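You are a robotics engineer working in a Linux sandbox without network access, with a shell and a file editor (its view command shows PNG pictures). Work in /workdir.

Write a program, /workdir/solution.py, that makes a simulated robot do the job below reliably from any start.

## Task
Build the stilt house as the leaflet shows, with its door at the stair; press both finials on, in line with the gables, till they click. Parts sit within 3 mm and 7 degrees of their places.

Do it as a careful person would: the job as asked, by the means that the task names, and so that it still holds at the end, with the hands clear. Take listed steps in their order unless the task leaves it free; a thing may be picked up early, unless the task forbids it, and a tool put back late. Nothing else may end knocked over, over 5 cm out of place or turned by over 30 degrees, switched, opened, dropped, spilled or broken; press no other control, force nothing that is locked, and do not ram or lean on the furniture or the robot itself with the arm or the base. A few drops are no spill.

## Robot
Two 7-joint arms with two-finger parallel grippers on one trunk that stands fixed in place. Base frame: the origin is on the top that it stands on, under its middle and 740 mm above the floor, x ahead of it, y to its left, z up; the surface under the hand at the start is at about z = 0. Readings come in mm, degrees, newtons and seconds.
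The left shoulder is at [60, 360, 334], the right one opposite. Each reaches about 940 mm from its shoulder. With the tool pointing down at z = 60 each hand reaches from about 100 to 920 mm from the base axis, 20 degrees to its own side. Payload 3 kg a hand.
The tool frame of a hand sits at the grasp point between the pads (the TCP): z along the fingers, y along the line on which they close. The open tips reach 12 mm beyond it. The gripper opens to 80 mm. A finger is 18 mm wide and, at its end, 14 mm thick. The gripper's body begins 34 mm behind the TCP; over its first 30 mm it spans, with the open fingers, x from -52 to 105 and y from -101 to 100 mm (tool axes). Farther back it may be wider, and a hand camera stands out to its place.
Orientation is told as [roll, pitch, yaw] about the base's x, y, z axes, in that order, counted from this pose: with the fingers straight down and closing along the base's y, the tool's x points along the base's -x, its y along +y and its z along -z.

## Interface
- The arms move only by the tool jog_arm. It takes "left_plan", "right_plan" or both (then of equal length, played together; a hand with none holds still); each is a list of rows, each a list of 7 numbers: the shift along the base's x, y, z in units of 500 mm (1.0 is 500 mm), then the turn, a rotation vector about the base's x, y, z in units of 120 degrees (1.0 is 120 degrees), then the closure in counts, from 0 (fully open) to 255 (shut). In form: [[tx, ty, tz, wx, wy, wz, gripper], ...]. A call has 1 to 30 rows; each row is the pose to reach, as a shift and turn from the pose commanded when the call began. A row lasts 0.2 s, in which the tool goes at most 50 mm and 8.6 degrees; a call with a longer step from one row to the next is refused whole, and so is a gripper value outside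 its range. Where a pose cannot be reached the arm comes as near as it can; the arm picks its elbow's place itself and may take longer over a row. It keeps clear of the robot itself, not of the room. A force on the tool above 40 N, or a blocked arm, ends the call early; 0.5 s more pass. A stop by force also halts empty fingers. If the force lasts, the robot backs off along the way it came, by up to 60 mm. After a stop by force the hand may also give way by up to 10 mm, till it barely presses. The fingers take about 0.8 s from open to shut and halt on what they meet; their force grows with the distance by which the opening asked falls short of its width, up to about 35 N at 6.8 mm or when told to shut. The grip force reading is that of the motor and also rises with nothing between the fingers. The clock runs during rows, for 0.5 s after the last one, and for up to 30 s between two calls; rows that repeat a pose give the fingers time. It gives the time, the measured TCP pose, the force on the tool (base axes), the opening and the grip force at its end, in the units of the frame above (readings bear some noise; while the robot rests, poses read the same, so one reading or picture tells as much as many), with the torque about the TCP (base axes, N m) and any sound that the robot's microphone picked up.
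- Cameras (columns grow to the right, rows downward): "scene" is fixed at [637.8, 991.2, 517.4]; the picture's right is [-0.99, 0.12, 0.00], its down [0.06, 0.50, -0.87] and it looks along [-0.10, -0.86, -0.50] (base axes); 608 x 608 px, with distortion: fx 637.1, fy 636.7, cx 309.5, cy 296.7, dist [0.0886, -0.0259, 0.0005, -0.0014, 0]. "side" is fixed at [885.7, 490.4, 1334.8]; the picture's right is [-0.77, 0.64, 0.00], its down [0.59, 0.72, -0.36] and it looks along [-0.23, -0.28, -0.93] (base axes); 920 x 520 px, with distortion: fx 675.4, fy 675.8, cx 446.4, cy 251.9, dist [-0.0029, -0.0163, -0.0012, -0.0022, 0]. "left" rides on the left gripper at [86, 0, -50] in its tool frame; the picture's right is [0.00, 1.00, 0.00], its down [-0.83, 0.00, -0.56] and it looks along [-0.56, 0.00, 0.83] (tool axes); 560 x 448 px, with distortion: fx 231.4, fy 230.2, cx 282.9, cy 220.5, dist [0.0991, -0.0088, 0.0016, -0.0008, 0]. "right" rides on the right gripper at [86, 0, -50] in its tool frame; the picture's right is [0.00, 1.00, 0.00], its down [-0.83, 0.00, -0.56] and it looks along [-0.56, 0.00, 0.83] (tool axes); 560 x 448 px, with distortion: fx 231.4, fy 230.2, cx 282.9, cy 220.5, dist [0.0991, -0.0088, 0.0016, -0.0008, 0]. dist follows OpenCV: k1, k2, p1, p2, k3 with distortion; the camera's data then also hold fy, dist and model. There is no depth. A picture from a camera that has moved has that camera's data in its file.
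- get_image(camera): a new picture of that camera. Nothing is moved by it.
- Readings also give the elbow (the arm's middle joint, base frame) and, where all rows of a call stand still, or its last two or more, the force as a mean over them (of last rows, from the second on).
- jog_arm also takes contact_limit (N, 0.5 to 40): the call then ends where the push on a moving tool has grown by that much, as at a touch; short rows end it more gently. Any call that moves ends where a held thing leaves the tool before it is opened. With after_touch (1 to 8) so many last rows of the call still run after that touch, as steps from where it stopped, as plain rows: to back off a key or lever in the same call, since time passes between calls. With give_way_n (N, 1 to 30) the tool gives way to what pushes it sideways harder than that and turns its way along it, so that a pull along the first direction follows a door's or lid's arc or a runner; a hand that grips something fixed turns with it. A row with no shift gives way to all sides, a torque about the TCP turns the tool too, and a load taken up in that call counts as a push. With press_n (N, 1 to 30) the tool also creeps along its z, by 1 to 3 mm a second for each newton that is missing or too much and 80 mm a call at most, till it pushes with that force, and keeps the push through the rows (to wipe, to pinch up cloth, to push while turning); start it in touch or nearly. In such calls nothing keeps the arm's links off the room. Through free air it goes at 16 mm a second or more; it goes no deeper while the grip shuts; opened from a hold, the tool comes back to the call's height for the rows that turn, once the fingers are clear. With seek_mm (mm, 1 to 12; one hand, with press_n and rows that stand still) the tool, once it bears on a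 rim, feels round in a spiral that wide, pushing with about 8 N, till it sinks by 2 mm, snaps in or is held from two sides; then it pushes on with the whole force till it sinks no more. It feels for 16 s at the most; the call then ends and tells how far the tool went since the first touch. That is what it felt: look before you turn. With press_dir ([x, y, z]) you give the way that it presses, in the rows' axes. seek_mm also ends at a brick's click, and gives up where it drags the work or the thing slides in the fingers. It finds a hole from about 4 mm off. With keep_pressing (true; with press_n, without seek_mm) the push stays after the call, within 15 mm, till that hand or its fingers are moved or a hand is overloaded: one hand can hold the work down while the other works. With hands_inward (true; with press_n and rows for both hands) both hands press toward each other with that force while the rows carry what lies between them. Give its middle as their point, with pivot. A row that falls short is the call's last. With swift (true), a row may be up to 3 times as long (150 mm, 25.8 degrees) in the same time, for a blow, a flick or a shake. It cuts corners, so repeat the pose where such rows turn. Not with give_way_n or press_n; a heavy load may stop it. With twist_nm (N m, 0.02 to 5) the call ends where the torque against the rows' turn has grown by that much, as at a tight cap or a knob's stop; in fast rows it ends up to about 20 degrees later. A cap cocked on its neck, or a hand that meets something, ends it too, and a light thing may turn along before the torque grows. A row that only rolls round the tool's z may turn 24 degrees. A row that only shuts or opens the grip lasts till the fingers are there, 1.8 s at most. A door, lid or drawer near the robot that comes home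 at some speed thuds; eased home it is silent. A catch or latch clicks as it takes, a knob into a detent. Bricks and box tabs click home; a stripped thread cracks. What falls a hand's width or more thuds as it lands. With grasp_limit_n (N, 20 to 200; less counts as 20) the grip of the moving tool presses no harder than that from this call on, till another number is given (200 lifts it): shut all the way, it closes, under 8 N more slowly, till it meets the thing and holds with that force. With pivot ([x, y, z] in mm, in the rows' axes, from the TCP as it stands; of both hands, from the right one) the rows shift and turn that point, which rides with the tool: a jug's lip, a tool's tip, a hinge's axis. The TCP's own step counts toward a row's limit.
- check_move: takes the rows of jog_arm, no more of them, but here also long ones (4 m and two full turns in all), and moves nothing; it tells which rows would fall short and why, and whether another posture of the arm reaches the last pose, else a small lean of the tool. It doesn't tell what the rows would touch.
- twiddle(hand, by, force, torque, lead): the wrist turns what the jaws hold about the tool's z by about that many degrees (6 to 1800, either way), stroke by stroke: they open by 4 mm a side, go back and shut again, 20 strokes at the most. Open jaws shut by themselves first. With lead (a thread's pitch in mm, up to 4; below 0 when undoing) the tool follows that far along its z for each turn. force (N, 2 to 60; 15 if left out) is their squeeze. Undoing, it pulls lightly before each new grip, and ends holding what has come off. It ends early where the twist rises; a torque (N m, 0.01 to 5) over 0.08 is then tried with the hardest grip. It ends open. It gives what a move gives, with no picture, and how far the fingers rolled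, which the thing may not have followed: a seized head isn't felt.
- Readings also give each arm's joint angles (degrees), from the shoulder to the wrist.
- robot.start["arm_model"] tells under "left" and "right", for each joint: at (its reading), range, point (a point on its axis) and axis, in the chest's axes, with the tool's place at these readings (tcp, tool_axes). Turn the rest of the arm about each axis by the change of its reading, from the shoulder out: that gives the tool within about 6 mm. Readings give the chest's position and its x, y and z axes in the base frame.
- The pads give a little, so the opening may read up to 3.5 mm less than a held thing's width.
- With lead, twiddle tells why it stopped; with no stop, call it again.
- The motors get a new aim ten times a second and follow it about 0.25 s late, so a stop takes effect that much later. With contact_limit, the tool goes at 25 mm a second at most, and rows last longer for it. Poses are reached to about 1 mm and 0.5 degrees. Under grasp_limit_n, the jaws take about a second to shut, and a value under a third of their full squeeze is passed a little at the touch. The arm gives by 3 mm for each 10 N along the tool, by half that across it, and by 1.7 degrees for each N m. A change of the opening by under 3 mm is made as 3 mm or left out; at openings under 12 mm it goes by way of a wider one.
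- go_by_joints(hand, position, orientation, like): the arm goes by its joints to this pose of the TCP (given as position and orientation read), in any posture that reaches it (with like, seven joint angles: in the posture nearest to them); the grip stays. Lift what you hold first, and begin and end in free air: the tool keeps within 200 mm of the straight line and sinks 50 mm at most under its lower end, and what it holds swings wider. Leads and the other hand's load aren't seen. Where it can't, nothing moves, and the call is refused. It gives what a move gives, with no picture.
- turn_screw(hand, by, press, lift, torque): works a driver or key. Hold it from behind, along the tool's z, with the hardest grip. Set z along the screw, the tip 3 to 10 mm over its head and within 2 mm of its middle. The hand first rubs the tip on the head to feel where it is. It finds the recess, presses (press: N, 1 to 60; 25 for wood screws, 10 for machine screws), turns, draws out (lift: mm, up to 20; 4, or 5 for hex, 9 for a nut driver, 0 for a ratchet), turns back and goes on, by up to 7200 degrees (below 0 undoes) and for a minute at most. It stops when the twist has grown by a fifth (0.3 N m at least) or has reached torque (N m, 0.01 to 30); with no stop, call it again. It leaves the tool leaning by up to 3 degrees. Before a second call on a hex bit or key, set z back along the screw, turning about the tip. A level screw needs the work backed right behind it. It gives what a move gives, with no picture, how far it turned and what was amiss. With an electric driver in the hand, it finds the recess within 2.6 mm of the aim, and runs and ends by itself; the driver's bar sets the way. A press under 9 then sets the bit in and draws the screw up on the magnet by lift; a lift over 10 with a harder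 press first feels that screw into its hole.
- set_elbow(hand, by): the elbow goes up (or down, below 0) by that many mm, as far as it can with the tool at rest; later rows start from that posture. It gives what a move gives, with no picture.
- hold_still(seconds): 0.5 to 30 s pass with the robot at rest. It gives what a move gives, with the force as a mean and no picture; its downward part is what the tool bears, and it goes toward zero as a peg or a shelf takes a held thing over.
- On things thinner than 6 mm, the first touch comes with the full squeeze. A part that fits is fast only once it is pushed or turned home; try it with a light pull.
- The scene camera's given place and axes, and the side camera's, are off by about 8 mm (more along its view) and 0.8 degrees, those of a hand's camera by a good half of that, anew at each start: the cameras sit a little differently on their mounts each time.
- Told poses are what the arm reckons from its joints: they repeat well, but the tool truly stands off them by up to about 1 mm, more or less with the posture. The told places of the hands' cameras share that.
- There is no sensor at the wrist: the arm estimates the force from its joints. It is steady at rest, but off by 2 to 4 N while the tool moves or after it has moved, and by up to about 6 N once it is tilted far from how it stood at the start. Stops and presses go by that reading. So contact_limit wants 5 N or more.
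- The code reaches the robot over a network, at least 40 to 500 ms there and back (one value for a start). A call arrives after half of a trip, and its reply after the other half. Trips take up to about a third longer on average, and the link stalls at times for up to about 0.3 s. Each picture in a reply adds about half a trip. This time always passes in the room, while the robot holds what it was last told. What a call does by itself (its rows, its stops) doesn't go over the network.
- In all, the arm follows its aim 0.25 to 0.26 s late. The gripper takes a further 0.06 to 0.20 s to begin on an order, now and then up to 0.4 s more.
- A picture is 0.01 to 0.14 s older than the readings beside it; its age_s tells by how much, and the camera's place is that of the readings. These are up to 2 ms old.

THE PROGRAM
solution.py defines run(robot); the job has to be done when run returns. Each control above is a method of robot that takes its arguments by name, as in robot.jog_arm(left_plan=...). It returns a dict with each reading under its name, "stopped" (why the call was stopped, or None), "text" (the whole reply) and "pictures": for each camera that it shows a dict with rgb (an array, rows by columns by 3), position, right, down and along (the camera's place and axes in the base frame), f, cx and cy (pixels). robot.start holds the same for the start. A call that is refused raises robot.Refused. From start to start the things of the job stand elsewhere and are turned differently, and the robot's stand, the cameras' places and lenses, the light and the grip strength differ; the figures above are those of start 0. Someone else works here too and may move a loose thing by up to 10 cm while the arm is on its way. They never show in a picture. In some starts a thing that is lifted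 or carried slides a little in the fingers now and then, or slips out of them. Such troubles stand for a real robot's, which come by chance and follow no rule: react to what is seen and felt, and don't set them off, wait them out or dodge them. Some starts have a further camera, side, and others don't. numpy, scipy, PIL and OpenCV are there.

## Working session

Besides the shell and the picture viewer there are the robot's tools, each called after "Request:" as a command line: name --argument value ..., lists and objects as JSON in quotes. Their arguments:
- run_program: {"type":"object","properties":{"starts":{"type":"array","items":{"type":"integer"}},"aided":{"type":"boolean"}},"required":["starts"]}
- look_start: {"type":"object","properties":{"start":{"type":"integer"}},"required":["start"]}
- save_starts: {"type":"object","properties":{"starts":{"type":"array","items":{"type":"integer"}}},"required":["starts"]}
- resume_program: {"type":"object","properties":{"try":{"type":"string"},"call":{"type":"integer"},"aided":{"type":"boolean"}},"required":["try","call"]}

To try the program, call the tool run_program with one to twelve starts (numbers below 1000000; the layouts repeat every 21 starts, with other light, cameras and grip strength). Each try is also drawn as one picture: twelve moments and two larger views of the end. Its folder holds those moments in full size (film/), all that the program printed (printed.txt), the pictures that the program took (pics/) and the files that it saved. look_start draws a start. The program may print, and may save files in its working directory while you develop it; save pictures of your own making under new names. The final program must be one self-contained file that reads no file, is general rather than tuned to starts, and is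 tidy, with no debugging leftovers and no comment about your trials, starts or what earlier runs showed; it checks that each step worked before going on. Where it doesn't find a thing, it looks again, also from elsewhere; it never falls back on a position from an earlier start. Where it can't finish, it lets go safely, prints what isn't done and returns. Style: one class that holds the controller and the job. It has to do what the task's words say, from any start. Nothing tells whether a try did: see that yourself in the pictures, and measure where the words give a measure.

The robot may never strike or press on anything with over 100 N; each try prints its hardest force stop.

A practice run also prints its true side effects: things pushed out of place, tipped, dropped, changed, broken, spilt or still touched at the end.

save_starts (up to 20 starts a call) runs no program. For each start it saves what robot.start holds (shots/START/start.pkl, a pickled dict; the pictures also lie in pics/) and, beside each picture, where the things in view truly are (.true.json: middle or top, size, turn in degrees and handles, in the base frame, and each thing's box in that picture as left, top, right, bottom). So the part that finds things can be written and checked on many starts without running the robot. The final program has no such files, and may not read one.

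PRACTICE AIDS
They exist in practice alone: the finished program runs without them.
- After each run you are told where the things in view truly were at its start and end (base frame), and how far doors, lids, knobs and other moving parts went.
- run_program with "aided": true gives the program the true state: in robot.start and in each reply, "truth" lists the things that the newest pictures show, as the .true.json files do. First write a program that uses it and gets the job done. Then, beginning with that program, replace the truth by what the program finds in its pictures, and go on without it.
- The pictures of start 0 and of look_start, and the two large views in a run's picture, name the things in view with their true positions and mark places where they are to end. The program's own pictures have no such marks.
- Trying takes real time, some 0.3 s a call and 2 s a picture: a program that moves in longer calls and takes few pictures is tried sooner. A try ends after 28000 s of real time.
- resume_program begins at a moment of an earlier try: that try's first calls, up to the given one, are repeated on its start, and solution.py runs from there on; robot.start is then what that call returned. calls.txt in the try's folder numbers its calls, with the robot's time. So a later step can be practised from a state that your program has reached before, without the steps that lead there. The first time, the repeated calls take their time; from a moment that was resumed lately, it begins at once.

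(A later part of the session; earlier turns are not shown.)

Request:
run_program --starts '[162,163,164,165,166,167,168,169,170,171,172,173]'

```text
start 162: the program ran to its end; ended at 1316 s after 687 calls; force stops 0; side effects: none; picture: runs/037_start162/film.png
truly, at the start (base frame, mm): garden board middle [551.0, 65.0, 9.0], turned 6.0 degrees; stilt middle [592.0, -245.0, 42.0], turned 90.0 degrees; stilt middle [544.0, -245.0, 42.0], turned 90.0 degrees; stilt middle [496.0, -245.0, 42.0], turned 90.0 degrees; stilt middle [448.0, -245.0, 42.0], turned 90.0 degrees; house floor middle [656.0, 509.0, 18.0], turned -84.0 degrees; window wall middle [558.0, -110.0, 37.0], turned 90.0 degrees; door wall middle [613.0, -110.0, 37.0], turned 90.0 degrees; gable middle [503.0, -110.0, 58.0], turned 90.0 degrees; gable middle [448.0, -110.0, 58.0], turned 90.0 degrees; tiled stair middle [713.0, 342.0, 29.0], turned 80.0 degrees; model jar middle [283.0, 291.0, 17.0], turned -135.0 degrees; house roof middle [574.0, 317.0, 45.0], turned 87.0 degrees; crossed finial middle [411.0, 478.0, 8.0], turned 3.0 degrees; crossed finial middle [234.0, 442.0, 8.0], turned -28.0 degrees; leaflet middle [246.0, -2.0, 133.0], turned 86.0 degrees
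truly, at the end (base frame, mm): garden board middle [552.0, 65.0, 9.0], turned 5.0 degrees; stilt middle [505.0, 104.0, 41.0], turned -84.0 degrees; stilt middle [592.0, 113.0, 41.0], turned -85.0 degrees; stilt middle [596.0, 71.0, 42.0], turned -175.0 degrees; stilt middle [508.0, 63.0, 42.0], turned -175.0 degrees; house floor middle [551.0, 88.0, 84.0], turned 5.0 degrees; window wall middle [547.0, 124.0, 95.0], turned -174.0 degrees; door wall middle [554.0, 53.0, 95.0], turned 6.0 degrees; gable middle [491.0, 82.0, 116.0], turned 95.0 degrees; gable middle [609.0, 94.0, 116.0], turned 96.0 degrees; tiled stair middle [557.0, 12.0, 42.0], turned 5.0 degrees; model jar middle [605.0, 7.0, 30.0], turned -115.0 degrees; house roof middle [551.0, 88.0, 151.0], turned -175.0 degrees; crossed finial middle [494.0, 83.0, 205.0], turned 5.0 degrees; crossed finial middle [607.0, 94.0, 205.0], turned 5.0 degrees
Trying again: the stilt has left the fingers.
Trying again: the jar has left the fingers.
Trying again: the stair has left the fingers.
Trying again: the stair has left the fingers.
Trying again: the roof has left the fingers.
Trying again: the finial has left the fingers.
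Trying again: the finial is not where it was.
Trying again: the finial has left the fingers.
Trying again: the finial has left the fingers.
Trying again: the finial had to be laid down askew.
END clock 1316 cpu 150 real 1610 calls 687
MISHAPS [('stilt', 1), ('jar', 1), ('stair', 2), ('roof', 1), ('finial', 3), ('finial', 2)] OPEN []

start 163: the program ran to its end; ended at 1001 s after 543 calls; force stops 0; side effects: none; picture: runs/037_start163/film.png
truly, at the start (base frame, mm): garden board middle [523.0, 101.0, 9.0], turned -170.0 degrees; stilt middle [592.0, -245.0, 42.0], turned 90.0 degrees; stilt middle [544.0, -245.0, 42.0], turned 90.0 degrees; stilt middle [496.0, -245.0, 42.0], turned 90.0 degrees; stilt middle [448.0, -245.0, 42.0], turned 90.0 degrees; house floor middle [646.0, 444.0, 18.0], turned 126.0 degrees; window wall middle [558.0, -110.0, 37.0], turned 90.0 degrees; door wall middle [613.0, -110.0, 37.0], turned 90.0 degrees; gable middle [503.0, -110.0, 58.0], turned 90.0 degrees; gable middle [448.0, -110.0, 58.0], turned 90.0 degrees; tiled stair middle [518.0, 477.0, 29.0], turned -134.0 degrees; model jar middle [452.0, 537.0, 17.0], turned -107.0 degrees; house roof middle [461.0, 349.0, 45.0], turned 89.0 degrees; crossed finial middle [305.0, 371.0, 8.0], turned -137.0 degrees; crossed finial middle [632.0, 265.0, 8.0], turned 71.0 degrees; leaflet middle [274.0, 113.0, 133.0], turned 89.0 degrees
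truly, at the end (base frame, mm): garden board middle [524.0, 100.0, 9.0], turned -171.0 degrees; stilt middle [575.0, 64.0, 41.0], turned 99.0 degrees; stilt middle [488.0, 50.0, 42.0], turned 99.0 degrees; stilt middle [568.0, 106.0, 42.0], turned -171.0 degrees; stilt middle [481.0, 91.0, 42.0], turned -171.0 degrees; house floor middle [528.0, 78.0, 84.0], turned -170.0 degrees; window wall middle [535.0, 43.0, 95.0], turned 10.0 degrees; door wall middle [522.0, 113.0, 95.0], turned -170.0 degrees; gable middle [470.0, 68.0, 116.0], turned 100.0 degrees; gable middle [587.0, 88.0, 116.0], turned 100.0 degrees; tiled stair middle [515.0, 154.0, 42.0], turned -170.0 degrees; model jar middle [467.0, 154.0, 30.0], turned 93.0 degrees; house roof middle [529.0, 78.0, 151.0], turned 10.0 degrees; crossed finial middle [473.0, 68.0, 205.0], turned -171.0 degrees; crossed finial middle [586.0, 88.0, 205.0], turned 9.0 degrees
Trying again: the gable has left the fingers.
Trying again: the jar has left the fingers.
Trying again: the stair has left the fingers.
Trying again: the finial has left the fingers.
Trying again: the finial has slid too far in the fingers.
Trying again: the finial has slid too far in the fingers.
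Trying again: the finial has left the fingers.
END clock 1001 cpu 157 real 1369 calls 543
MISHAPS [('gable', 1), ('jar', 1), ('stair', 1), ('finial', 4)] OPEN []

start 164: the program ran to its end; ended at 984 s after 529 calls; force stops 0; side effects: none; picture: runs/037_start164/film.png
truly, at the start (base frame, mm): garden board middle [619.0, 81.0, 9.0], turned 165.0 degrees; stilt middle [592.0, -245.0, 42.0], turned 90.0 degrees; stilt middle [544.0, -245.0, 42.0], turned 90.0 degrees; stilt middle [496.0, -245.0, 42.0], turned 90.0 degrees; stilt middle [448.0, -245.0, 42.0], turned 90.0 degrees; house floor middle [616.0, 313.0, 18.0], turned -168.0 degrees; window wall middle [558.0, -110.0, 37.0], turned 90.0 degrees; door wall middle [613.0, -110.0, 37.0], turned 90.0 degrees; gable middle [503.0, -110.0, 58.0], turned 90.0 degrees; gable middle [448.0, -110.0, 58.0], turned 90.0 degrees; tiled stair middle [420.0, 472.0, 29.0], turned -96.0 degrees; model jar middle [527.0, 510.0, 17.0], turned 175.0 degrees; house roof middle [433.0, 312.0, 45.0], turned -61.0 degrees; crossed finial middle [588.0, 428.0, 8.0], turned 48.0 degrees; crossed finial middle [429.0, 119.0, 8.0], turned -87.0 degrees
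truly, at the end (base frame, mm): garden board middle [621.0, 82.0, 9.0], turned 165.0 degrees; stilt middle [652.0, 28.0, 42.0], turned 75.0 degrees; stilt middle [567.0, 51.0, 41.0], turned 75.0 degrees; stilt middle [663.0, 69.0, 42.0], turned 165.0 degrees; stilt middle [578.0, 91.0, 42.0], turned 165.0 degrees; house floor middle [615.0, 59.0, 84.0], turned 165.0 degrees; window wall middle [606.0, 25.0, 95.0], turned 165.0 degrees; door wall middle [624.0, 94.0, 95.0], turned -15.0 degrees; gable middle [672.0, 45.0, 116.0], turned 75.0 degrees; gable middle [557.0, 75.0, 116.0], turned 75.0 degrees; tiled stair middle [635.0, 133.0, 42.0], turned 165.0 degrees; model jar middle [592.0, 154.0, 30.0], turned -52.0 degrees; house roof middle [615.0, 60.0, 151.0], turned -15.0 degrees; crossed finial middle [670.0, 45.0, 205.0], turned -15.0 degrees; crossed finial middle [559.0, 74.0, 205.0], turned 165.0 degrees
Trying again: the door wall has left the fingers.
Trying again: the jar has left the fingers.
Trying again: the stair has left the fingers.
Trying again: the roof has left the fingers.
END clock 984 cpu 107 real 1272 calls 529
MISHAPS [('door wall', 1), ('jar', 1), ('stair', 1), ('roof', 1)] OPEN []

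start 165: the program ran to its end; ended at 1295 s after 572 calls; force stops 0; side effects: hut steps is still touched; picture: runs/037_start165/film.png
truly, at the start (base frame, mm): garden board middle [486.0, 65.0, 9.0], turned 3.0 degrees; stilt middle [592.0, -245.0, 42.0], turned 90.0 degrees; stilt middle [544.0, -245.0, 42.0], turned 90.0 degrees; stilt middle [496.0, -245.0, 42.0], turned 90.0 degrees; stilt middle [448.0, -245.0, 42.0], turned 90.0 degrees; house floor middle [541.0, 288.0, 18.0], turned -34.0 degrees; window wall middle [558.0, -110.0, 37.0], turned 90.0 degrees; door wall middle [613.0, -110.0, 37.0], turned 90.0 degrees; gable middle [503.0, -110.0, 58.0], turned 90.0 degrees; gable middle [448.0, -110.0, 58.0], turned 90.0 degrees; tiled stair middle [482.0, 536.0, 29.0], turned -102.0 degrees; model jar middle [407.0, 294.0, 17.0], turned 41.0 degrees; house roof middle [624.0, 500.0, 45.0], turned -65.0 degrees; crossed finial middle [337.0, 382.0, 8.0], turned -103.0 degrees; crossed finial middle [260.0, 453.0, 8.0], turned -148.0 degrees; leaflet middle [265.0, 39.0, 133.0], turned 91.0 degrees
truly, at the end (base frame, mm): garden board middle [488.0, 67.0, 9.0], turned 3.0 degrees; stilt middle [442.0, 109.0, 42.0], turned 94.0 degrees; stilt middle [530.0, 114.0, 42.0], turned 93.0 degrees; stilt middle [444.0, 67.0, 42.0], turned -177.0 degrees; stilt middle [532.0, 72.0, 42.0], turned -177.0 degrees; house floor middle [487.0, 90.0, 84.0], turned 3.0 degrees; window wall middle [485.0, 125.0, 95.0], turned -177.0 degrees; door wall middle [489.0, 54.0, 95.0], turned -177.0 degrees; gable middle [547.0, 93.0, 116.0], turned -87.0 degrees; gable middle [428.0, 87.0, 116.0], turned 93.0 degrees; tiled stair middle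 [471.0, -441.0, 313.0], turned -90.0 degrees; model jar middle [538.0, 8.0, 30.0], turned 68.0 degrees; house roof middle [624.0, 500.0, 45.0], turned -65.0 degrees; crossed finial middle [337.0, 382.0, 8.0], turned -103.0 degrees; crossed finial middle [260.0, 453.0, 8.0], turned -148.0 degrees
Trying again: the floor has left the fingers.
Trying again: the door wall has left the fingers.
Trying again: the door wall had to be drawn out.
Trying again: the gable has left the fingers.
Trying again: the gable cannot be gripped.
Trying again: the gable had to be drawn out.
Trying again: the jar has left the fingers.
Trying again: the stair has left the fingers.
Trying again: the stair has slid too far in the fingers.
Trying again: the stair has slid too far in the fingers.
Trying again: there is no room for the stair.
Trying again: there is no room for the stair.
Trying again: there is no room for the stair.
Trying again: there is no room for the stair.
Trying again: there is no room for the stair.
Trying again: there is no room for the stair.
Trying again: there is no room for the stair.
Trying again: there is no room for the stair.
Not done, since there is no room for the stair. Not in place: stair, roof, finial, finial.
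END clock 1295 cpu 178 real 1621 calls 572
MISHAPS [('floor', 1), ('door wall', 2), ('gable', 5), ('gable', 1), ('jar', 1), ('stair', 12)] OPEN ['stair', 'roof', 'finial', 'finial']

start 166: the program ran to its end; ended at 1017 s after 532 calls; force stops 0; side effects: none; picture: runs/037_start166/film.png
truly, at the start (base frame, mm): garden board middle [452.0, 136.0, 9.0], turned 11.0 degrees; stilt middle [492.0, -195.0, 42.0], turned 90.0 degrees; stilt middle [444.0, -195.0, 42.0], turned 90.0 degrees; stilt middle [396.0, -195.0, 42.0], turned 90.0 degrees; stilt middle [348.0, -195.0, 42.0], turned 90.0 degrees; house floor middle [513.0, 345.0, 18.0], turned 96.0 degrees; window wall middle [458.0, -60.0, 37.0], turned 90.0 degrees; door wall middle [513.0, -60.0, 37.0], turned 90.0 degrees; gable middle [403.0, -60.0, 58.0], turned 90.0 degrees; gable middle [348.0, -60.0, 58.0], turned 90.0 degrees; tiled stair middle [547.0, 595.0, 29.0], turned -131.0 degrees; model jar middle [167.0, 576.0, 17.0], turned -120.0 degrees; house roof middle [369.0, 382.0, 45.0], turned -102.0 degrees; crossed finial middle [499.0, 507.0, 8.0], turned -16.0 degrees; crossed finial middle [222.0, 344.0, 8.0], turned 18.0 degrees; leaflet middle [207.0, 48.0, 133.0], turned 92.0 degrees
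truly, at the end (base frame, mm): garden board middle [452.0, 135.0, 9.0], turned 11.0 degrees; stilt middle [401.0, 170.0, 42.0], turned 101.0 degrees; stilt middle [488.0, 187.0, 42.0], turned 101.0 degrees; stilt middle [495.0, 146.0, 42.0], turned 11.0 degrees; stilt middle [409.0, 129.0, 42.0], turned -169.0 degrees; house floor middle [448.0, 158.0, 84.0], turned -169.0 degrees; window wall middle [441.0, 193.0, 95.0], turned -169.0 degrees; door wall middle [455.0, 123.0, 95.0], turned -169.0 degrees; gable middle [390.0, 146.0, 116.0], turned 101.0 degrees; gable middle [507.0, 169.0, 116.0], turned 101.0 degrees; tiled stair middle [463.0, 83.0, 42.0], turned 11.0 degrees; model jar middle [510.0, 83.0, 30.0], turned 79.0 degrees; house roof middle [448.0, 158.0, 151.0], turned -169.0 degrees; crossed finial middle [392.0, 147.0, 205.0], turned -169.0 degrees; crossed finial middle [504.0, 169.0, 205.0], turned 11.0 degrees
Trying again: the stilt has left the fingers.
Trying again: the roof has left the fingers.
Trying again: the finial has left the fingers.
Trying again: the finial is not where it was.
END clock 1017 cpu 114 real 1348 calls 531
MISHAPS [('stilt', 1), ('roof', 1), ('finial', 2)] OPEN []

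start 167: the program ran to its end; ended at 1107 s after 507 calls; force stops 0; side effects: none; picture: runs/037_start167/film.png
truly, at the start (base frame, mm): garden board middle [557.0, 94.0, 9.0], turned 80.0 degrees; stilt middle [592.0, -245.0, 42.0], turned 90.0 degrees; stilt middle [544.0, -245.0, 42.0], turned 90.0 degrees; stilt middle [496.0, -245.0, 42.0], turned 90.0 degrees; stilt middle [448.0, -245.0, 42.0], turned 90.0 degrees; house floor middle [646.0, 300.0, 18.0], turned 27.0 degrees; window wall middle [558.0, -110.0, 37.0], turned 90.0 degrees; door wall middle [613.0, -110.0, 37.0], turned 90.0 degrees; gable middle [503.0, -110.0, 58.0], turned 90.0 degrees; gable middle [448.0, -110.0, 58.0], turned 90.0 degrees; tiled stair middle [671.0, 521.0, 29.0], turned -2.0 degrees; model jar middle [367.0, 478.0, 17.0], turned -84.0 degrees; house roof middle [469.0, 336.0, 45.0], turned 86.0 degrees; crossed finial middle [519.0, 512.0, 8.0], turned 58.0 degrees; crossed finial middle [633.0, 435.0, 8.0], turned -29.0 degrees; leaflet middle [242.0, 156.0, 133.0], turned 86.0 degrees
truly, at the end (base frame, mm): garden board middle [558.0, 95.0, 9.0], turned 81.0 degrees; stilt middle [507.0, 59.0, 42.0], turned -99.0 degrees; stilt middle [522.0, 146.0, 41.0], turned 80.0 degrees; stilt middle [549.0, 52.0, 42.0], turned 80.0 degrees; stilt middle [563.0, 139.0, 42.0], turned -100.0 degrees; house floor middle [535.0, 99.0, 84.0], turned -100.0 degrees; window wall middle [501.0, 106.0, 95.0], turned 80.0 degrees; door wall middle [570.0, 93.0, 95.0], turned 80.0 degrees; gable middle [525.0, 41.0, 116.0], turned -10.0 degrees; gable middle [546.0, 158.0, 116.0], turned 170.0 degrees; tiled stair middle [611.0, 87.0, 42.0],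 turned 81.0 degrees; model jar middle [626.0, 132.0, 30.0], turned -104.0 degrees; house roof middle [536.0, 99.0, 151.0], turned -100.0 degrees; crossed finial middle [545.0, 155.0, 205.0], turned -99.0 degrees; crossed finial middle [526.0, 43.0, 205.0], turned -100.0 degrees; leaflet middle [242.0, 156.0, 133.0], turned 86.0 degrees
Trying again: the stilt has left the fingers.
Trying again: the jar has left the fingers.
Trying again: the finial has left the fingers.
END clock 1107 cpu 108 real 1383 calls 507
MISHAPS [('stilt', 1), ('jar', 1), ('finial', 1)] OPEN []

start 168: the program ran to its end; ended at 1130 s after 608 calls; force stops 0; side effects: none; picture: runs/037_start168/film.png
truly, at the start (base frame, mm): garden board middle [556.0, 97.0, 9.0], turned -162.0 degrees; stilt middle [592.0, -245.0, 42.0], turned 90.0 degrees; stilt middle [544.0, -245.0, 42.0], turned 90.0 degrees; stilt middle [496.0, -245.0, 42.0], turned 90.0 degrees; stilt middle [448.0, -245.0, 42.0], turned 90.0 degrees; house floor middle [618.0, 347.0, 18.0], turned 59.0 degrees; window wall middle [558.0, -110.0, 37.0], turned 90.0 degrees; door wall middle [613.0, -110.0, 37.0], turned 90.0 degrees; gable middle [503.0, -110.0, 58.0], turned 90.0 degrees; gable middle [448.0, -110.0, 58.0], turned 90.0 degrees; tiled stair middle [703.0, 481.0, 29.0], turned 53.0 degrees; model jar middle [622.0, 571.0, 17.0], turned -62.0 degrees; house roof middle [447.0, 314.0, 45.0], turned 90.0 degrees; crossed finial middle [425.0, 436.0, 8.0], turned -115.0 degrees; crossed finial middle [316.0, 353.0, 8.0], turned 172.0 degrees; leaflet middle [224.0, 53.0, 133.0], turned 102.0 degrees
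truly, at the end (base frame, mm): garden board middle [557.0, 97.0, 9.0], turned -162.0 degrees; stilt middle [613.0, 69.0, 41.0], turned 109.0 degrees; stilt middle [529.0, 41.0, 42.0], turned 108.0 degrees; stilt middle [600.0, 109.0, 42.0], turned 18.0 degrees; stilt middle [516.0, 81.0, 42.0], turned 109.0 degrees; house floor middle [565.0, 75.0, 84.0], turned 19.0 degrees; window wall middle [576.0, 42.0, 95.0], turned 19.0 degrees; door wall middle [553.0, 109.0, 95.0], turned 19.0 degrees; gable middle [621.0, 94.0, 116.0], turned 108.0 degrees; gable middle [508.0, 56.0, 116.0], turned 109.0 degrees; tiled stair middle [539.0, 149.0, 44.0], turned -161.0 degrees; model jar middle [493.0, 142.0, 30.0], turned -98.0 degrees; house roof middle [565.0, 75.0, 151.0], turned 19.0 degrees; crossed finial middle [619.0, 93.0, 205.0], turned 19.0 degrees; crossed finial middle [511.0, 57.0, 205.0], turned -162.0 degrees
Trying again: the stilt has left the fingers.
Trying again: the window wall has left the fingers.
Trying again: the window wall is not seen in its seat.
Trying again: the window wall had to be drawn out.
Trying again: the stair has left the fingers.
Trying again: the roof has left the fingers.
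Trying again: the finial has left the fingers.
END clock 1130 cpu 142 real 1491 calls 608
MISHAPS [('stilt', 1), ('window wall', 3), ('stair', 1), ('roof', 1), ('finial', 1)] OPEN []

start 169: the program ran to its end; ended at 1263 s after 601 calls; force stops 1, the hardest at 40 N; side effects: none; picture: runs/037_start169/film.png
truly, at the start (base frame, mm): garden board middle [519.0, 75.0, 9.0], turned -91.0 degrees; stilt middle [592.0, -245.0, 42.0], turned 90.0 degrees; stilt middle [544.0, -245.0, 42.0], turned 90.0 degrees; stilt middle [496.0, -245.0, 42.0], turned 90.0 degrees; stilt middle [448.0, -245.0, 42.0], turned 90.0 degrees; house floor middle [644.0, 275.0, 18.0], turned -1.0 degrees; window wall middle [558.0, -110.0, 37.0], turned 90.0 degrees; door wall middle [613.0, -110.0, 37.0], turned 90.0 degrees; gable middle [503.0, -110.0, 58.0], turned 90.0 degrees; gable middle [448.0, -110.0, 58.0], turned 90.0 degrees; tiled stair middle [446.0, 569.0, 29.0], turned 52.0 degrees; model jar middle [324.0, 386.0, 17.0], turned -50.0 degrees; house roof middle [464.0, 355.0, 45.0], turned 79.0 degrees; crossed finial middle [638.0, 508.0, 8.0], turned 103.0 degrees; crossed finial middle [324.0, 461.0, 8.0], turned -37.0 degrees; leaflet middle [236.0, -10.0, 133.0], turned 104.0 degrees
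truly, at the end (base frame, mm): garden board middle [521.0, 76.0, 9.0], turned -91.0 degrees; stilt middle [566.0, 119.0, 41.0], turned -91.0 degrees; stilt middle [564.0, 31.0, 42.0], turned -91.0 degrees; stilt middle [524.0, 120.0, 42.0], turned -91.0 degrees; stilt middle [522.0, 32.0, 41.0], turned 89.0 degrees; house floor middle [544.0, 76.0, 84.0], turned -91.0 degrees; window wall middle [580.0, 75.0, 95.0], turned 89.0 degrees; door wall middle [508.0, 76.0, 95.0], turned 89.0 degrees; gable middle [545.0, 135.0, 116.0], turned 179.0 degrees; gable middle [543.0, 16.0, 116.0], turned -1.0 degrees; tiled stair middle [467.0, 77.0, 42.0], turned -91.0 degrees; model jar middle [458.0, 30.0, 30.0], turned -140.0 degrees; house roof middle [544.0, 75.0, 151.0], turned -91.0 degrees; crossed finial middle [545.0, 132.0, 205.0], turned 89.0 degrees; crossed finial middle [543.0, 18.0, 205.0], turned -91.0 degrees
Trying again: the door wall has left the fingers.
Trying again: the gable has left the fingers.
Trying again: the gable had to be drawn out.
Trying again: the jar has left the fingers.
Trying again: the jar had to be laid on its side.
END clock 1263 cpu 186 real 1613 calls 601
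MISHAPS [('door wall', 1), ('gable', 2), ('jar', 2)] OPEN []

start 170: the program ran to its end; ended at 1058 s after 552 calls; force stops 0; side effects: none; picture: runs/037_start170/film.png
truly, at the start (base frame, mm): garden board middle [596.0, 83.0, 9.0], turned -177.0 degrees; stilt middle [592.0, -245.0, 42.0], turned 90.0 degrees; stilt middle [544.0, -245.0, 42.0], turned 90.0 degrees; stilt middle [496.0, -245.0, 42.0], turned 90.0 degrees; stilt middle [448.0, -245.0, 42.0], turned 90.0 degrees; house floor middle [454.0, 576.0, 18.0], turned -166.0 degrees; window wall middle [558.0, -110.0, 37.0], turned 90.0 degrees; door wall middle [613.0, -110.0, 37.0], turned 90.0 degrees; gable middle [503.0, -110.0, 58.0], turned 90.0 degrees; gable middle [448.0, -110.0, 58.0], turned 90.0 degrees; tiled stair middle [681.0, 505.0, 29.0], turned -171.0 degrees; model jar middle [328.0, 324.0, 17.0], turned -153.0 degrees; house roof middle [488.0, 315.0, 45.0], turned -12.0 degrees; crossed finial middle [683.0, 262.0, 8.0], turned 32.0 degrees; crossed finial middle [659.0, 414.0, 8.0], turned -72.0 degrees; leaflet middle [213.0, 33.0, 133.0], turned 94.0 degrees
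truly, at the end (base frame, mm): garden board middle [595.0, 84.0, 9.0], turned -177.0 degrees; stilt middle [641.0, 42.0, 41.0], turned 93.0 degrees; stilt middle [551.0, 79.0, 42.0], turned 3.0 degrees; stilt middle [554.0, 37.0, 42.0], turned 93.0 degrees; stilt middle [640.0, 84.0, 42.0], turned -177.0 degrees; house floor middle [597.0, 60.0, 84.0], turned -177.0 degrees; window wall middle [599.0, 25.0, 95.0], turned 3.0 degrees; door wall middle [595.0, 96.0, 95.0], turned 3.0 degrees; gable middle [656.0, 63.0, 116.0], turned 93.0 degrees; gable middle [537.0, 57.0, 116.0], turned 93.0 degrees; tiled stair middle [593.0, 137.0, 42.0], turned -177.0 degrees; model jar middle [546.0, 144.0, 30.0], turned -151.0 degrees; house roof middle [598.0, 60.0, 151.0], turned 3.0 degrees; crossed finial middle [655.0, 63.0, 205.0], turned 3.0 degrees; crossed finial middle [541.0, 57.0, 205.0], turned -177.0 degrees
Trying again: the stilt has left the fingers.
Trying again: the gable has left the fingers.
Trying again: the jar has left the fingers.
Trying again: the roof has left the fingers.
END clock 1058 cpu 131 real 1345 calls 552
MISHAPS [('stilt', 1), ('gable', 1), ('jar', 1), ('roof', 1)] OPEN []

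start 171: the program ran to its end; ended at 1171 s after 609 calls; force stops 0; side effects: none; picture: runs/037_start171/film.png
truly, at the start (base frame, mm): garden board middle [603.0, 128.0, 9.0], turned 84.0 degrees; stilt middle [592.0, -195.0, 42.0], turned 90.0 degrees; stilt middle [544.0, -195.0, 42.0], turned 90.0 degrees; stilt middle [496.0, -195.0, 42.0], turned 90.0 degrees; stilt middle [448.0, -195.0, 42.0], turned 90.0 degrees; house floor middle [551.0, 334.0, 18.0], turned -13.0 degrees; window wall middle [558.0, -60.0, 37.0], turned 90.0 degrees; door wall middle [613.0, -60.0, 37.0], turned 90.0 degrees; gable middle [503.0, -60.0, 58.0], turned 90.0 degrees; gable middle [448.0, -60.0, 58.0], turned 90.0 degrees; tiled stair middle [382.0, 311.0, 29.0], turned 20.0 degrees; model jar middle [481.0, 496.0, 17.0], turned -77.0 degrees; house roof middle [630.0, 564.0, 45.0], turned -63.0 degrees; crossed finial middle [366.0, 497.0, 8.0], turned -11.0 degrees; crossed finial middle [382.0, 195.0, 8.0], turned -4.0 degrees
truly, at the end (base frame, mm): garden board middle [605.0, 129.0, 9.0], turned 83.0 degrees; stilt middle [608.0, 172.0, 42.0], turned -97.0 degrees; stilt middle [556.0, 90.0, 42.0], turned -97.0 degrees; stilt middle [566.0, 177.0, 41.0], turned 83.0 degrees; stilt middle [598.0, 85.0, 41.0], turned -97.0 degrees; house floor middle [582.0, 132.0, 84.0], turned 83.0 degrees; window wall middle [547.0, 136.0, 95.0], turned 83.0 degrees; door wall middle [617.0, 127.0, 95.0], turned 83.0 degrees; gable middle [575.0, 72.0, 116.0], turned 173.0 degrees; gable middle [590.0, 190.0, 116.0], turned -7.0 degrees; tiled stair middle [658.0, 122.0, 42.0], turned 83.0 degrees; model jar middle [672.0, 168.0, 30.0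], turned 98.0 degrees; house roof middle [582.0, 131.0, 151.0], turned -97.0 degrees; crossed finial middle [589.0, 188.0, 205.0], turned 83.0 degrees; crossed finial middle [575.0, 74.0, 205.0], turned -97.0 degrees
Trying again: the stilt has left the fingers.
Trying again: the floor has left the fingers.
Trying again: the door wall has left the fingers.
Trying again: the gable does not go in.
Trying again: the stair has left the fingers.
Trying again: the roof has left the fingers.
END clock 1171 cpu 119 real 1603 calls 609
MISHAPS [('stilt', 1), ('floor', 1), ('door wall', 1), ('gable', 1), ('stair', 1), ('roof', 1)] OPEN []

start 172: the program ran to its end; ended at 171 s after 88 calls; force stops 0; side effects: none; picture: runs/037_start172/film.png
truly, at the start (base frame, mm): garden board middle [577.0, 110.0, 9.0], turned -11.0 degrees; stilt middle [592.0, -245.0, 42.0], turned 90.0 degrees; stilt middle [544.0, -245.0, 42.0], turned 90.0 degrees; stilt middle [496.0, -245.0, 42.0], turned 90.0 degrees; stilt middle [448.0, -245.0, 42.0], turned 90.0 degrees; house floor middle [611.0, 331.0, 18.0], turned 85.0 degrees; window wall middle [558.0, -110.0, 37.0], turned 90.0 degrees; door wall middle [613.0, -110.0, 37.0], turned 90.0 degrees; gable middle [503.0, -110.0, 58.0], turned 90.0 degrees; gable middle [448.0, -110.0, 58.0], turned 90.0 degrees; tiled stair middle [572.0, 469.0, 29.0], turned -18.0 degrees; model jar middle [709.0, 332.0, 17.0], turned -131.0 degrees; house roof middle [410.0, 343.0, 45.0], turned 175.0 degrees; crossed finial middle [701.0, 388.0, 8.0], turned 153.0 degrees; crossed finial middle [513.0, 588.0, 8.0], turned -95.0 degrees; leaflet middle [216.0, 4.0, 133.0], turned 105.0 degrees
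truly, at the end (base frame, mm): garden board middle [577.0, 110.0, 9.0], turned -11.0 degrees; stilt middle [595.0, -204.0, 19.0], turned -173.0 degrees; stilt middle [606.0, -14.0, 6.0], turned 143.0 degrees; stilt middle [496.0, -245.0, 42.0], turned 90.0 degrees; stilt middle [448.0, -245.0, 42.0], turned 90.0 degrees; house floor middle [611.0, 331.0, 18.0], turned 85.0 degrees; window wall middle [558.0, -110.0, 37.0], turned 90.0 degrees; door wall middle [613.0, -110.0, 37.0], turned 90.0 degrees; gable middle [503.0, -110.0, 58.0], turned 90.0 degrees; gable middle [448.0, -110.0, 58.0], turned 90.0 degrees; tiled stair middle [572.0, 469.0, 29.0], turned -18.0 degrees; model jar middle [709.0, 332.0, 17.0], turned -131.0 degrees; house roof middle [410.0, 343.0, 45.0], turned 175.0 degrees; crossed finial middle [701.0, 388.0, 8.0], turned 153.0 degrees; crossed finial middle [513.0, 588.0, 8.0], turned -95.0 degrees; leaflet middle [216.0, 4.0, 133.0], turned 105.0 degrees
Trying again: the stilt has left the fingers.
Trying again: the stilt has left the fingers.
FAIL Traceback (most recent call last):
  File "solution.py", line 2653, in run
    try: (globals().get('MAIN') or B.run)(s)
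         ~~~~~~~~~~~~~~~~~~~~~~~~~~~~~~~~^^^
  File "solution.py", line 2545, in run
    self.build()
    ~~~~~~~~~~^^
  File "solution.py", line 2526, in build
    self.work_on(seats[0])
    ~~~~~~~~~~~~^^^^^^^^^^
  File "solution.py", line 2599, in g
    r = f(s, *a, **k)
  File "solution.py", line 2496, in work_on
    self.clear_site()
    ~~~~~~~~~~~~~~~^^
  File "solution.py", line 2398, in clear_site
    for thing in self.shut_in():
                 ~~~~~~~~~~~~^^
  File "solution.py", line 2389, in shut_in
    part = self.without(self.candidates(seat), used)[0]
           ~~~~~~~~~~~~~~~~~~~~~~~~~~~~~~~~~~~~~~~~~^^^
IndexError: list index out of range

END clock 171 cpu 34 real 220 calls 88
MISHAPS [('stilt', 2)] OPEN ['stilt', 'stilt', 'stilt', 'stilt', 'floor', 'window wall', 'door wall', 'gable', 'gable', 'jar', 'stair', 'roof', 'finial', 'finial']

start 173: the program ran to its end; ended at 1067 s after 590 calls; force stops 0; side effects: none; picture: runs/037_start173/film.png
truly, at the start (base frame, mm): garden board middle [531.0, 60.0, 9.0], turned 90.0 degrees; stilt middle [592.0, -245.0, 42.0], turned 90.0 degrees; stilt middle [544.0, -245.0, 42.0], turned 90.0 degrees; stilt middle [496.0, -245.0, 42.0], turned 90.0 degrees; stilt middle [448.0, -245.0, 42.0], turned 90.0 degrees; house floor middle [653.0, 346.0, 18.0], turned 79.0 degrees; window wall middle [558.0, -110.0, 37.0], turned 90.0 degrees; door wall middle [613.0, -110.0, 37.0], turned 90.0 degrees; gable middle [503.0, -110.0, 58.0], turned 90.0 degrees; gable middle [448.0, -110.0, 58.0], turned 90.0 degrees; tiled stair middle [500.0, 511.0, 29.0], turned -151.0 degrees; model jar middle [711.0, 218.0, 17.0], turned -113.0 degrees; house roof middle [455.0, 342.0,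 45.0], turned -44.0 degrees; crossed finial middle [325.0, 384.0, 8.0], turned 99.0 degrees; crossed finial middle [631.0, 493.0, 8.0], turned -87.0 degrees; leaflet middle [198.0, 64.0, 133.0], turned 100.0 degrees
truly, at the end (base frame, mm): garden board middle [531.0, 60.0, 9.0], turned 90.0 degrees; stilt middle [487.0, 16.0, 42.0], turned 90.0 degrees; stilt middle [487.0, 104.0, 42.0], turned 90.0 degrees; stilt middle [529.0, 16.0, 42.0], turned 90.0 degrees; stilt middle [529.0, 104.0, 41.0], turned -180.0 degrees; house floor middle [508.0, 60.0, 84.0], turned -90.0 degrees; window wall middle [473.0, 60.0, 95.0], turned 90.0 degrees; door wall middle [544.0, 60.0, 95.0], turned 90.0 degrees; gable middle [509.0, 1.0, 116.0], turned 0.0 degrees; gable middle [509.0, 120.0, 116.0], turned 0.0 degrees; tiled stair middle [585.0, 61.0, 42.0], turned 90.0 degrees; model jar middle [593.0, 108.0, 30.0], turned 14.0 degrees; house roof middle [509.0, 60.0, 151.0], turned -90.0 degrees; crossed finial middle [509.0, 3.0, 205.0], turned -90.0 degrees; crossed finial middle [509.0, 117.0, 205.0], turned -90.0 degrees
Trying again: the stilt has left the fingers.
Trying again: the window wall has left the fingers.
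Trying again: the gable has left the fingers.
Trying again: the jar has left the fingers.
Trying again: the finial has left the fingers.
END clock 1067 cpu 125 real 1444 calls 590
MISHAPS [('stilt', 1), ('window wall', 1), ('gable', 1), ('jar', 1), ('finial', 1)] OPEN []
```

```bash
cd /workdir; echo 165; awk '/== stair 10/{p=1} p' runs/037_start165/log.txt | cut -c1-190 | head -36; echo 168; awk '/== stair 10/{p=1} /== roof/{p=0} p' runs/037_start168/log.txt | cut -c1-190; echo 169; grep -n -B8 -A6 -E "above|40 N|overload" runs/037_start169/log.txt | cut -c1-200 | head -40
```

```text
165
== stair 10 @call 493 t=1080
 plan left c1 w32 lean 0/0 open 52/48
 [499] confirm m0.51 [-0.2 -0.2  0.5] [-0. -0. -0.]
DROP injected at call 505 [488. 438.  85.]
 [506] MISS stair by lose m0.51 at [482.6 444.7  78.8] held
Trying again: the stair has left the fingers.
   find level=True 0.20 (array([492., 495.,  29.]), [0.01, -0.01, 1.0])
   find level=False 0.41 (array([495., 497.,  15.]), [-0.56, 0.83, 0.01])
  [514] best place stair m0.41 views 3 [494.8 496.6  15.1] [-0.56, 0.83, 0.01]
   find level=True 0.33 (array([494., 496.,  15.]), [-0.56, 0.83, 0.01])
   find level=False 0.75 (array([491., 496.,  16.]), [0.81, 0.59, 0.0])
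  [519] best place stair m0.75 views 5 [491.4 496.   16. ] [0.81, 0.59, 0.0]
  check roof 0.60/1641
== stair 10 @call 519 t=1136
 plan left c74 w54 lean 20/20 open 70/70
 [525] confirm m0.64 [-0.2  0.   0.1] [ 0.   0.  -0.3]
 [530] load m0.86/0.87 s1 [ 0.4 -0.  -0.9] [-0.7 -0.  -0.2] base None vis [123]
 [530] hand over left w54 > w32
 [540] load m0.66/0.71 s1 [-0.4 -0.2 -0.1] [-0.1  0.1  0.3] base None vis [271, 139]
 [547] load m0.79/0.76 s1 [ 0.2  0.6 -0.1] [ 0.4 -0.1  0.1] base None vis [255, 145]
 [553] load m0.56/0.50 s1 [ 0.2 -0.1 -0.1] [0.3 0.2 0.1] base [-0.   0.4  0. ] [ 0.  -0.1 -0. ] vis [255, 157]
 [556] load m0.45/0.49 s71 [ 49.1  -0.5 -44.2] [-0.2 40.8  0. ] base [ 0.  -0.1  0.1] [-0.  -0.1 -0.1] vis [76, 79]
Trying again: the stair has slid too far in the fingers.
== stair 10 @call 557 t=1231
 [562] load m0.61/0.54 s82 [-65.7   1.4  45.9] [0.5 2.5 0.3] base None vis [217]
Trying again: the stair has slid too far in the fingers.
== stair 10 @call 562 t=1246
Trying again: there is no room for the stair.
== stair 10 @call 562 t=1246
Trying again: there is no room for the stair.
== stair 10 @call 562 t=1246
Trying again: there is no room for the stair.
== stair 10 @call 562 t=1246
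Trying again: there is no room for the stair.
== stair 10 @call 562 t=1246
Trying again: there is no room for the stair.
168
== stair 10 @call 370 t=683
 plan left c141 w32 lean 20/20 open 52/38
 [374] confirm m0.62 [ 0.3 -0.7  0.3] [0. 0. 0.]
DROP injected at call 380 [693. 442.  95.]
 [381] MISS stair by lose m0.62 at [698.2 439.8  82.1] held
Trying again: the stair has left the fingers.
   find level=True 0.78 (array([690., 461.,  28.]), [0.0, 0.0, 1.0])
  [390] best place stair m0.78 views 3 [690.  461.3  27.7] [0.0, 0.0, 1.0]
  [396] best place stair m0.73 views 5 [690.1 461.4  28. ] [-0.0, -0.0, 1.0]
  check
== stair 10 @call 396 t=726
 plan left c141 w32 lean 20/20 open 52/38
 [400] confirm m0.61 [-0.2 -0.1  0.2] [-0. -0.  0.]
 [408] load m0.68/0.86 s1 [-0.3 -0.2 -0.3] [-0.  -0.1  0. ] base [0.1 0.1 0.4] [0. 0. 0.] vis [227, 115]
 [411] load m0.46/0.48 s1 [ 0.8 -0.3  0.1] [0.3 0.6 0.3] base [ 0.   0.3 -0. ] [-0. -0. -0.] vis [37, 22]
   [413] jog_arm stopped=stopped in row 7 (left hand): the force on the tool changed by as much as was asked; the commanded pose now lies on the row's line, as far along as th
 lower 3.2 F [-0.2  0.   0. ] off [ 0.5 -0.7  3.2]
  rub 2 3.2 -> 1.7
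 [419] seat m0.48 [-0.3  1.7  1.7] [ 3.1 -0.1  1.2]
169
85-  check stil 0.56/136 floo 0.86/1252 door 0.82/1678 boar 0.78/1802
86-== gable 8 @call 274 t=522
87-  hook z 36.176527939919836
88- [274] drag gable from [412.4 -54.4  13.4] by [ 181.9 -105.     5. ]
89- plan right c0 w0 lean 24/24 open 0/0
90- [277] confirm m0.81 [ 0.3 -0.  -0.4] [-0. -0.  0.]
91-   [279] jog_arm stopped=stopped in row 12 (right hand): the force on the tool changed by as much as was asked; the commanded pose now lies on the row's line, as far along as 
92- press 5 F [-4.5 -1.   6.9] [ 35.8 -20.3   3.5] 0.0 False z 30.8
93:   [281] jog_arm stopped=stopped in row 18 (right hand): the force on the tool passed its limit at 40 N (the readings are from after the stop); the commanded pose is now the m
94- press 5 F [-0.5 -1.3  2.2] [ 17.8 -11.4   1.4] 0.0 False z 34.3
95- [282] MISS gable by lose m0.81 at [467.4 -86.6  13. ] 
96-Trying again: the gable had to be drawn out.
97-  [289] best place gable m0.84 views 3 [467.8 -86.9  18.7] [-0.9, 0.44, -0.01]
98-  [294] best place gable m0.83 views 5 [467.9 -86.9  18.8] [-0.9, 0.44, -0.0]
99-  check stil 0.57/132 stil 0.45/66 floo 0.87/1090 door 0.83/1407 boar 0.76/1843
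```

```bash
cd /workdir/dev; cat sn.py | head -30; python sn.py 037_start165 553 556 562 2>&1 | tail -8 | cut -c1-200; python calls.py 037_start165 552 563 | cut -c1-150
```

```text
"""sn.py run:call[:tag] ..: draws the last snapshot at these calls"""
from rp import *
def show(specs,out='/workdir/v/a.png',size=300,pad=20,cols=4):
    ims=[]; L=[]; cache={}
    for spec in specs:
        name,call,*tag=spec.split(':')
        if name not in cache: cache[name]=records(name)
        run,R,SN=cache[name]
        c=[s for s in SN if s[2]['call']==int(call) and not s[1].startswith('pre') and (not tag or s[1]==tag[0])]
        b,V,T=snap(R,c[-1]); b.things=b.without(b.things,T)+T
        for v in V[:3]:
            for d in (0,1): ims.append(draw(b,v,T,crop=T,size=size,pad=pad,dots=d)); L.append(f'{spec[-10:]} {b.merit(T[0],[v]):.2f}' if d else '')
    mosaic(ims,out,cols=cols,labels=L)
if __name__=='__main__': show(sys.argv[1:])
Traceback (most recent call last):
  File "/workdir/dev/sn.py", line 14, in <module>
    if __name__=='__main__': show(sys.argv[1:])
                             ~~~~^^^^^^^^^^^^^^
  File "/workdir/dev/sn.py", line 6, in show
    name,call,*tag=spec.split(':')
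    ^^^^^^^^^^^^^^
ValueError: not enough values to unpack (expected at least 2, got 1)
552 img right
553 img left
554 jog_ r 10 {'contact_limit': 12} t1225 [490.5  18.7  65.4] [  1. -30.  93.] F [0.7 1.2 2.9] w31.6 g42  
555 img right
556 img left
557 jog_ r 11  t1231 [490.2  18.1 203.5] [  1. -30.  93.] F [ 0.3  2.1 -0.5] w31.6 g41  
558 jog_ r 11  t1235 [489.9  18.4 310.2] [  1. -30.  93.] F [ 0.5  0.8 -0.3] w31.6 g41  
559 go_b r 0  t1237 [489.9  18.5 310.1] [  1. -30.  93.] F [ 0.5  0.8 -0.3] w31.6 g41  
560 jog_ r 20  t1242 [390.3 140.  170. ] [   0.   -0. -120.] F [ 1.8 -0.5  1.2] w31.6 g41  
561 jog_ r 17  t1246 [487.2 286.6  53.6] [  -0.    0. -120.] F [-0.3  0.6  0.8] w31.6 g41  
562 img right
563 jog_ l 2  t1262 [662.  111.6 171.2] [  -0.  -44. -150.] F [0.8 0.  1.3] w65.9 g0  
```

View /workdir/v/a.png

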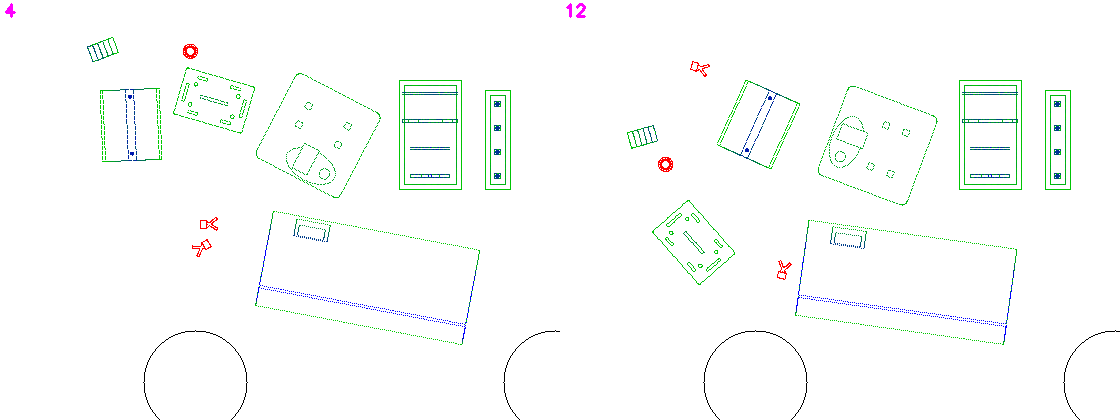

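```bash
cd /workdir/dev; python sn.py 037_start165:553 037_start165:556 037_start165:562 037_start168:411 2>&1 | tail -8 | cut -c1-200
```

```text
(no output)
```

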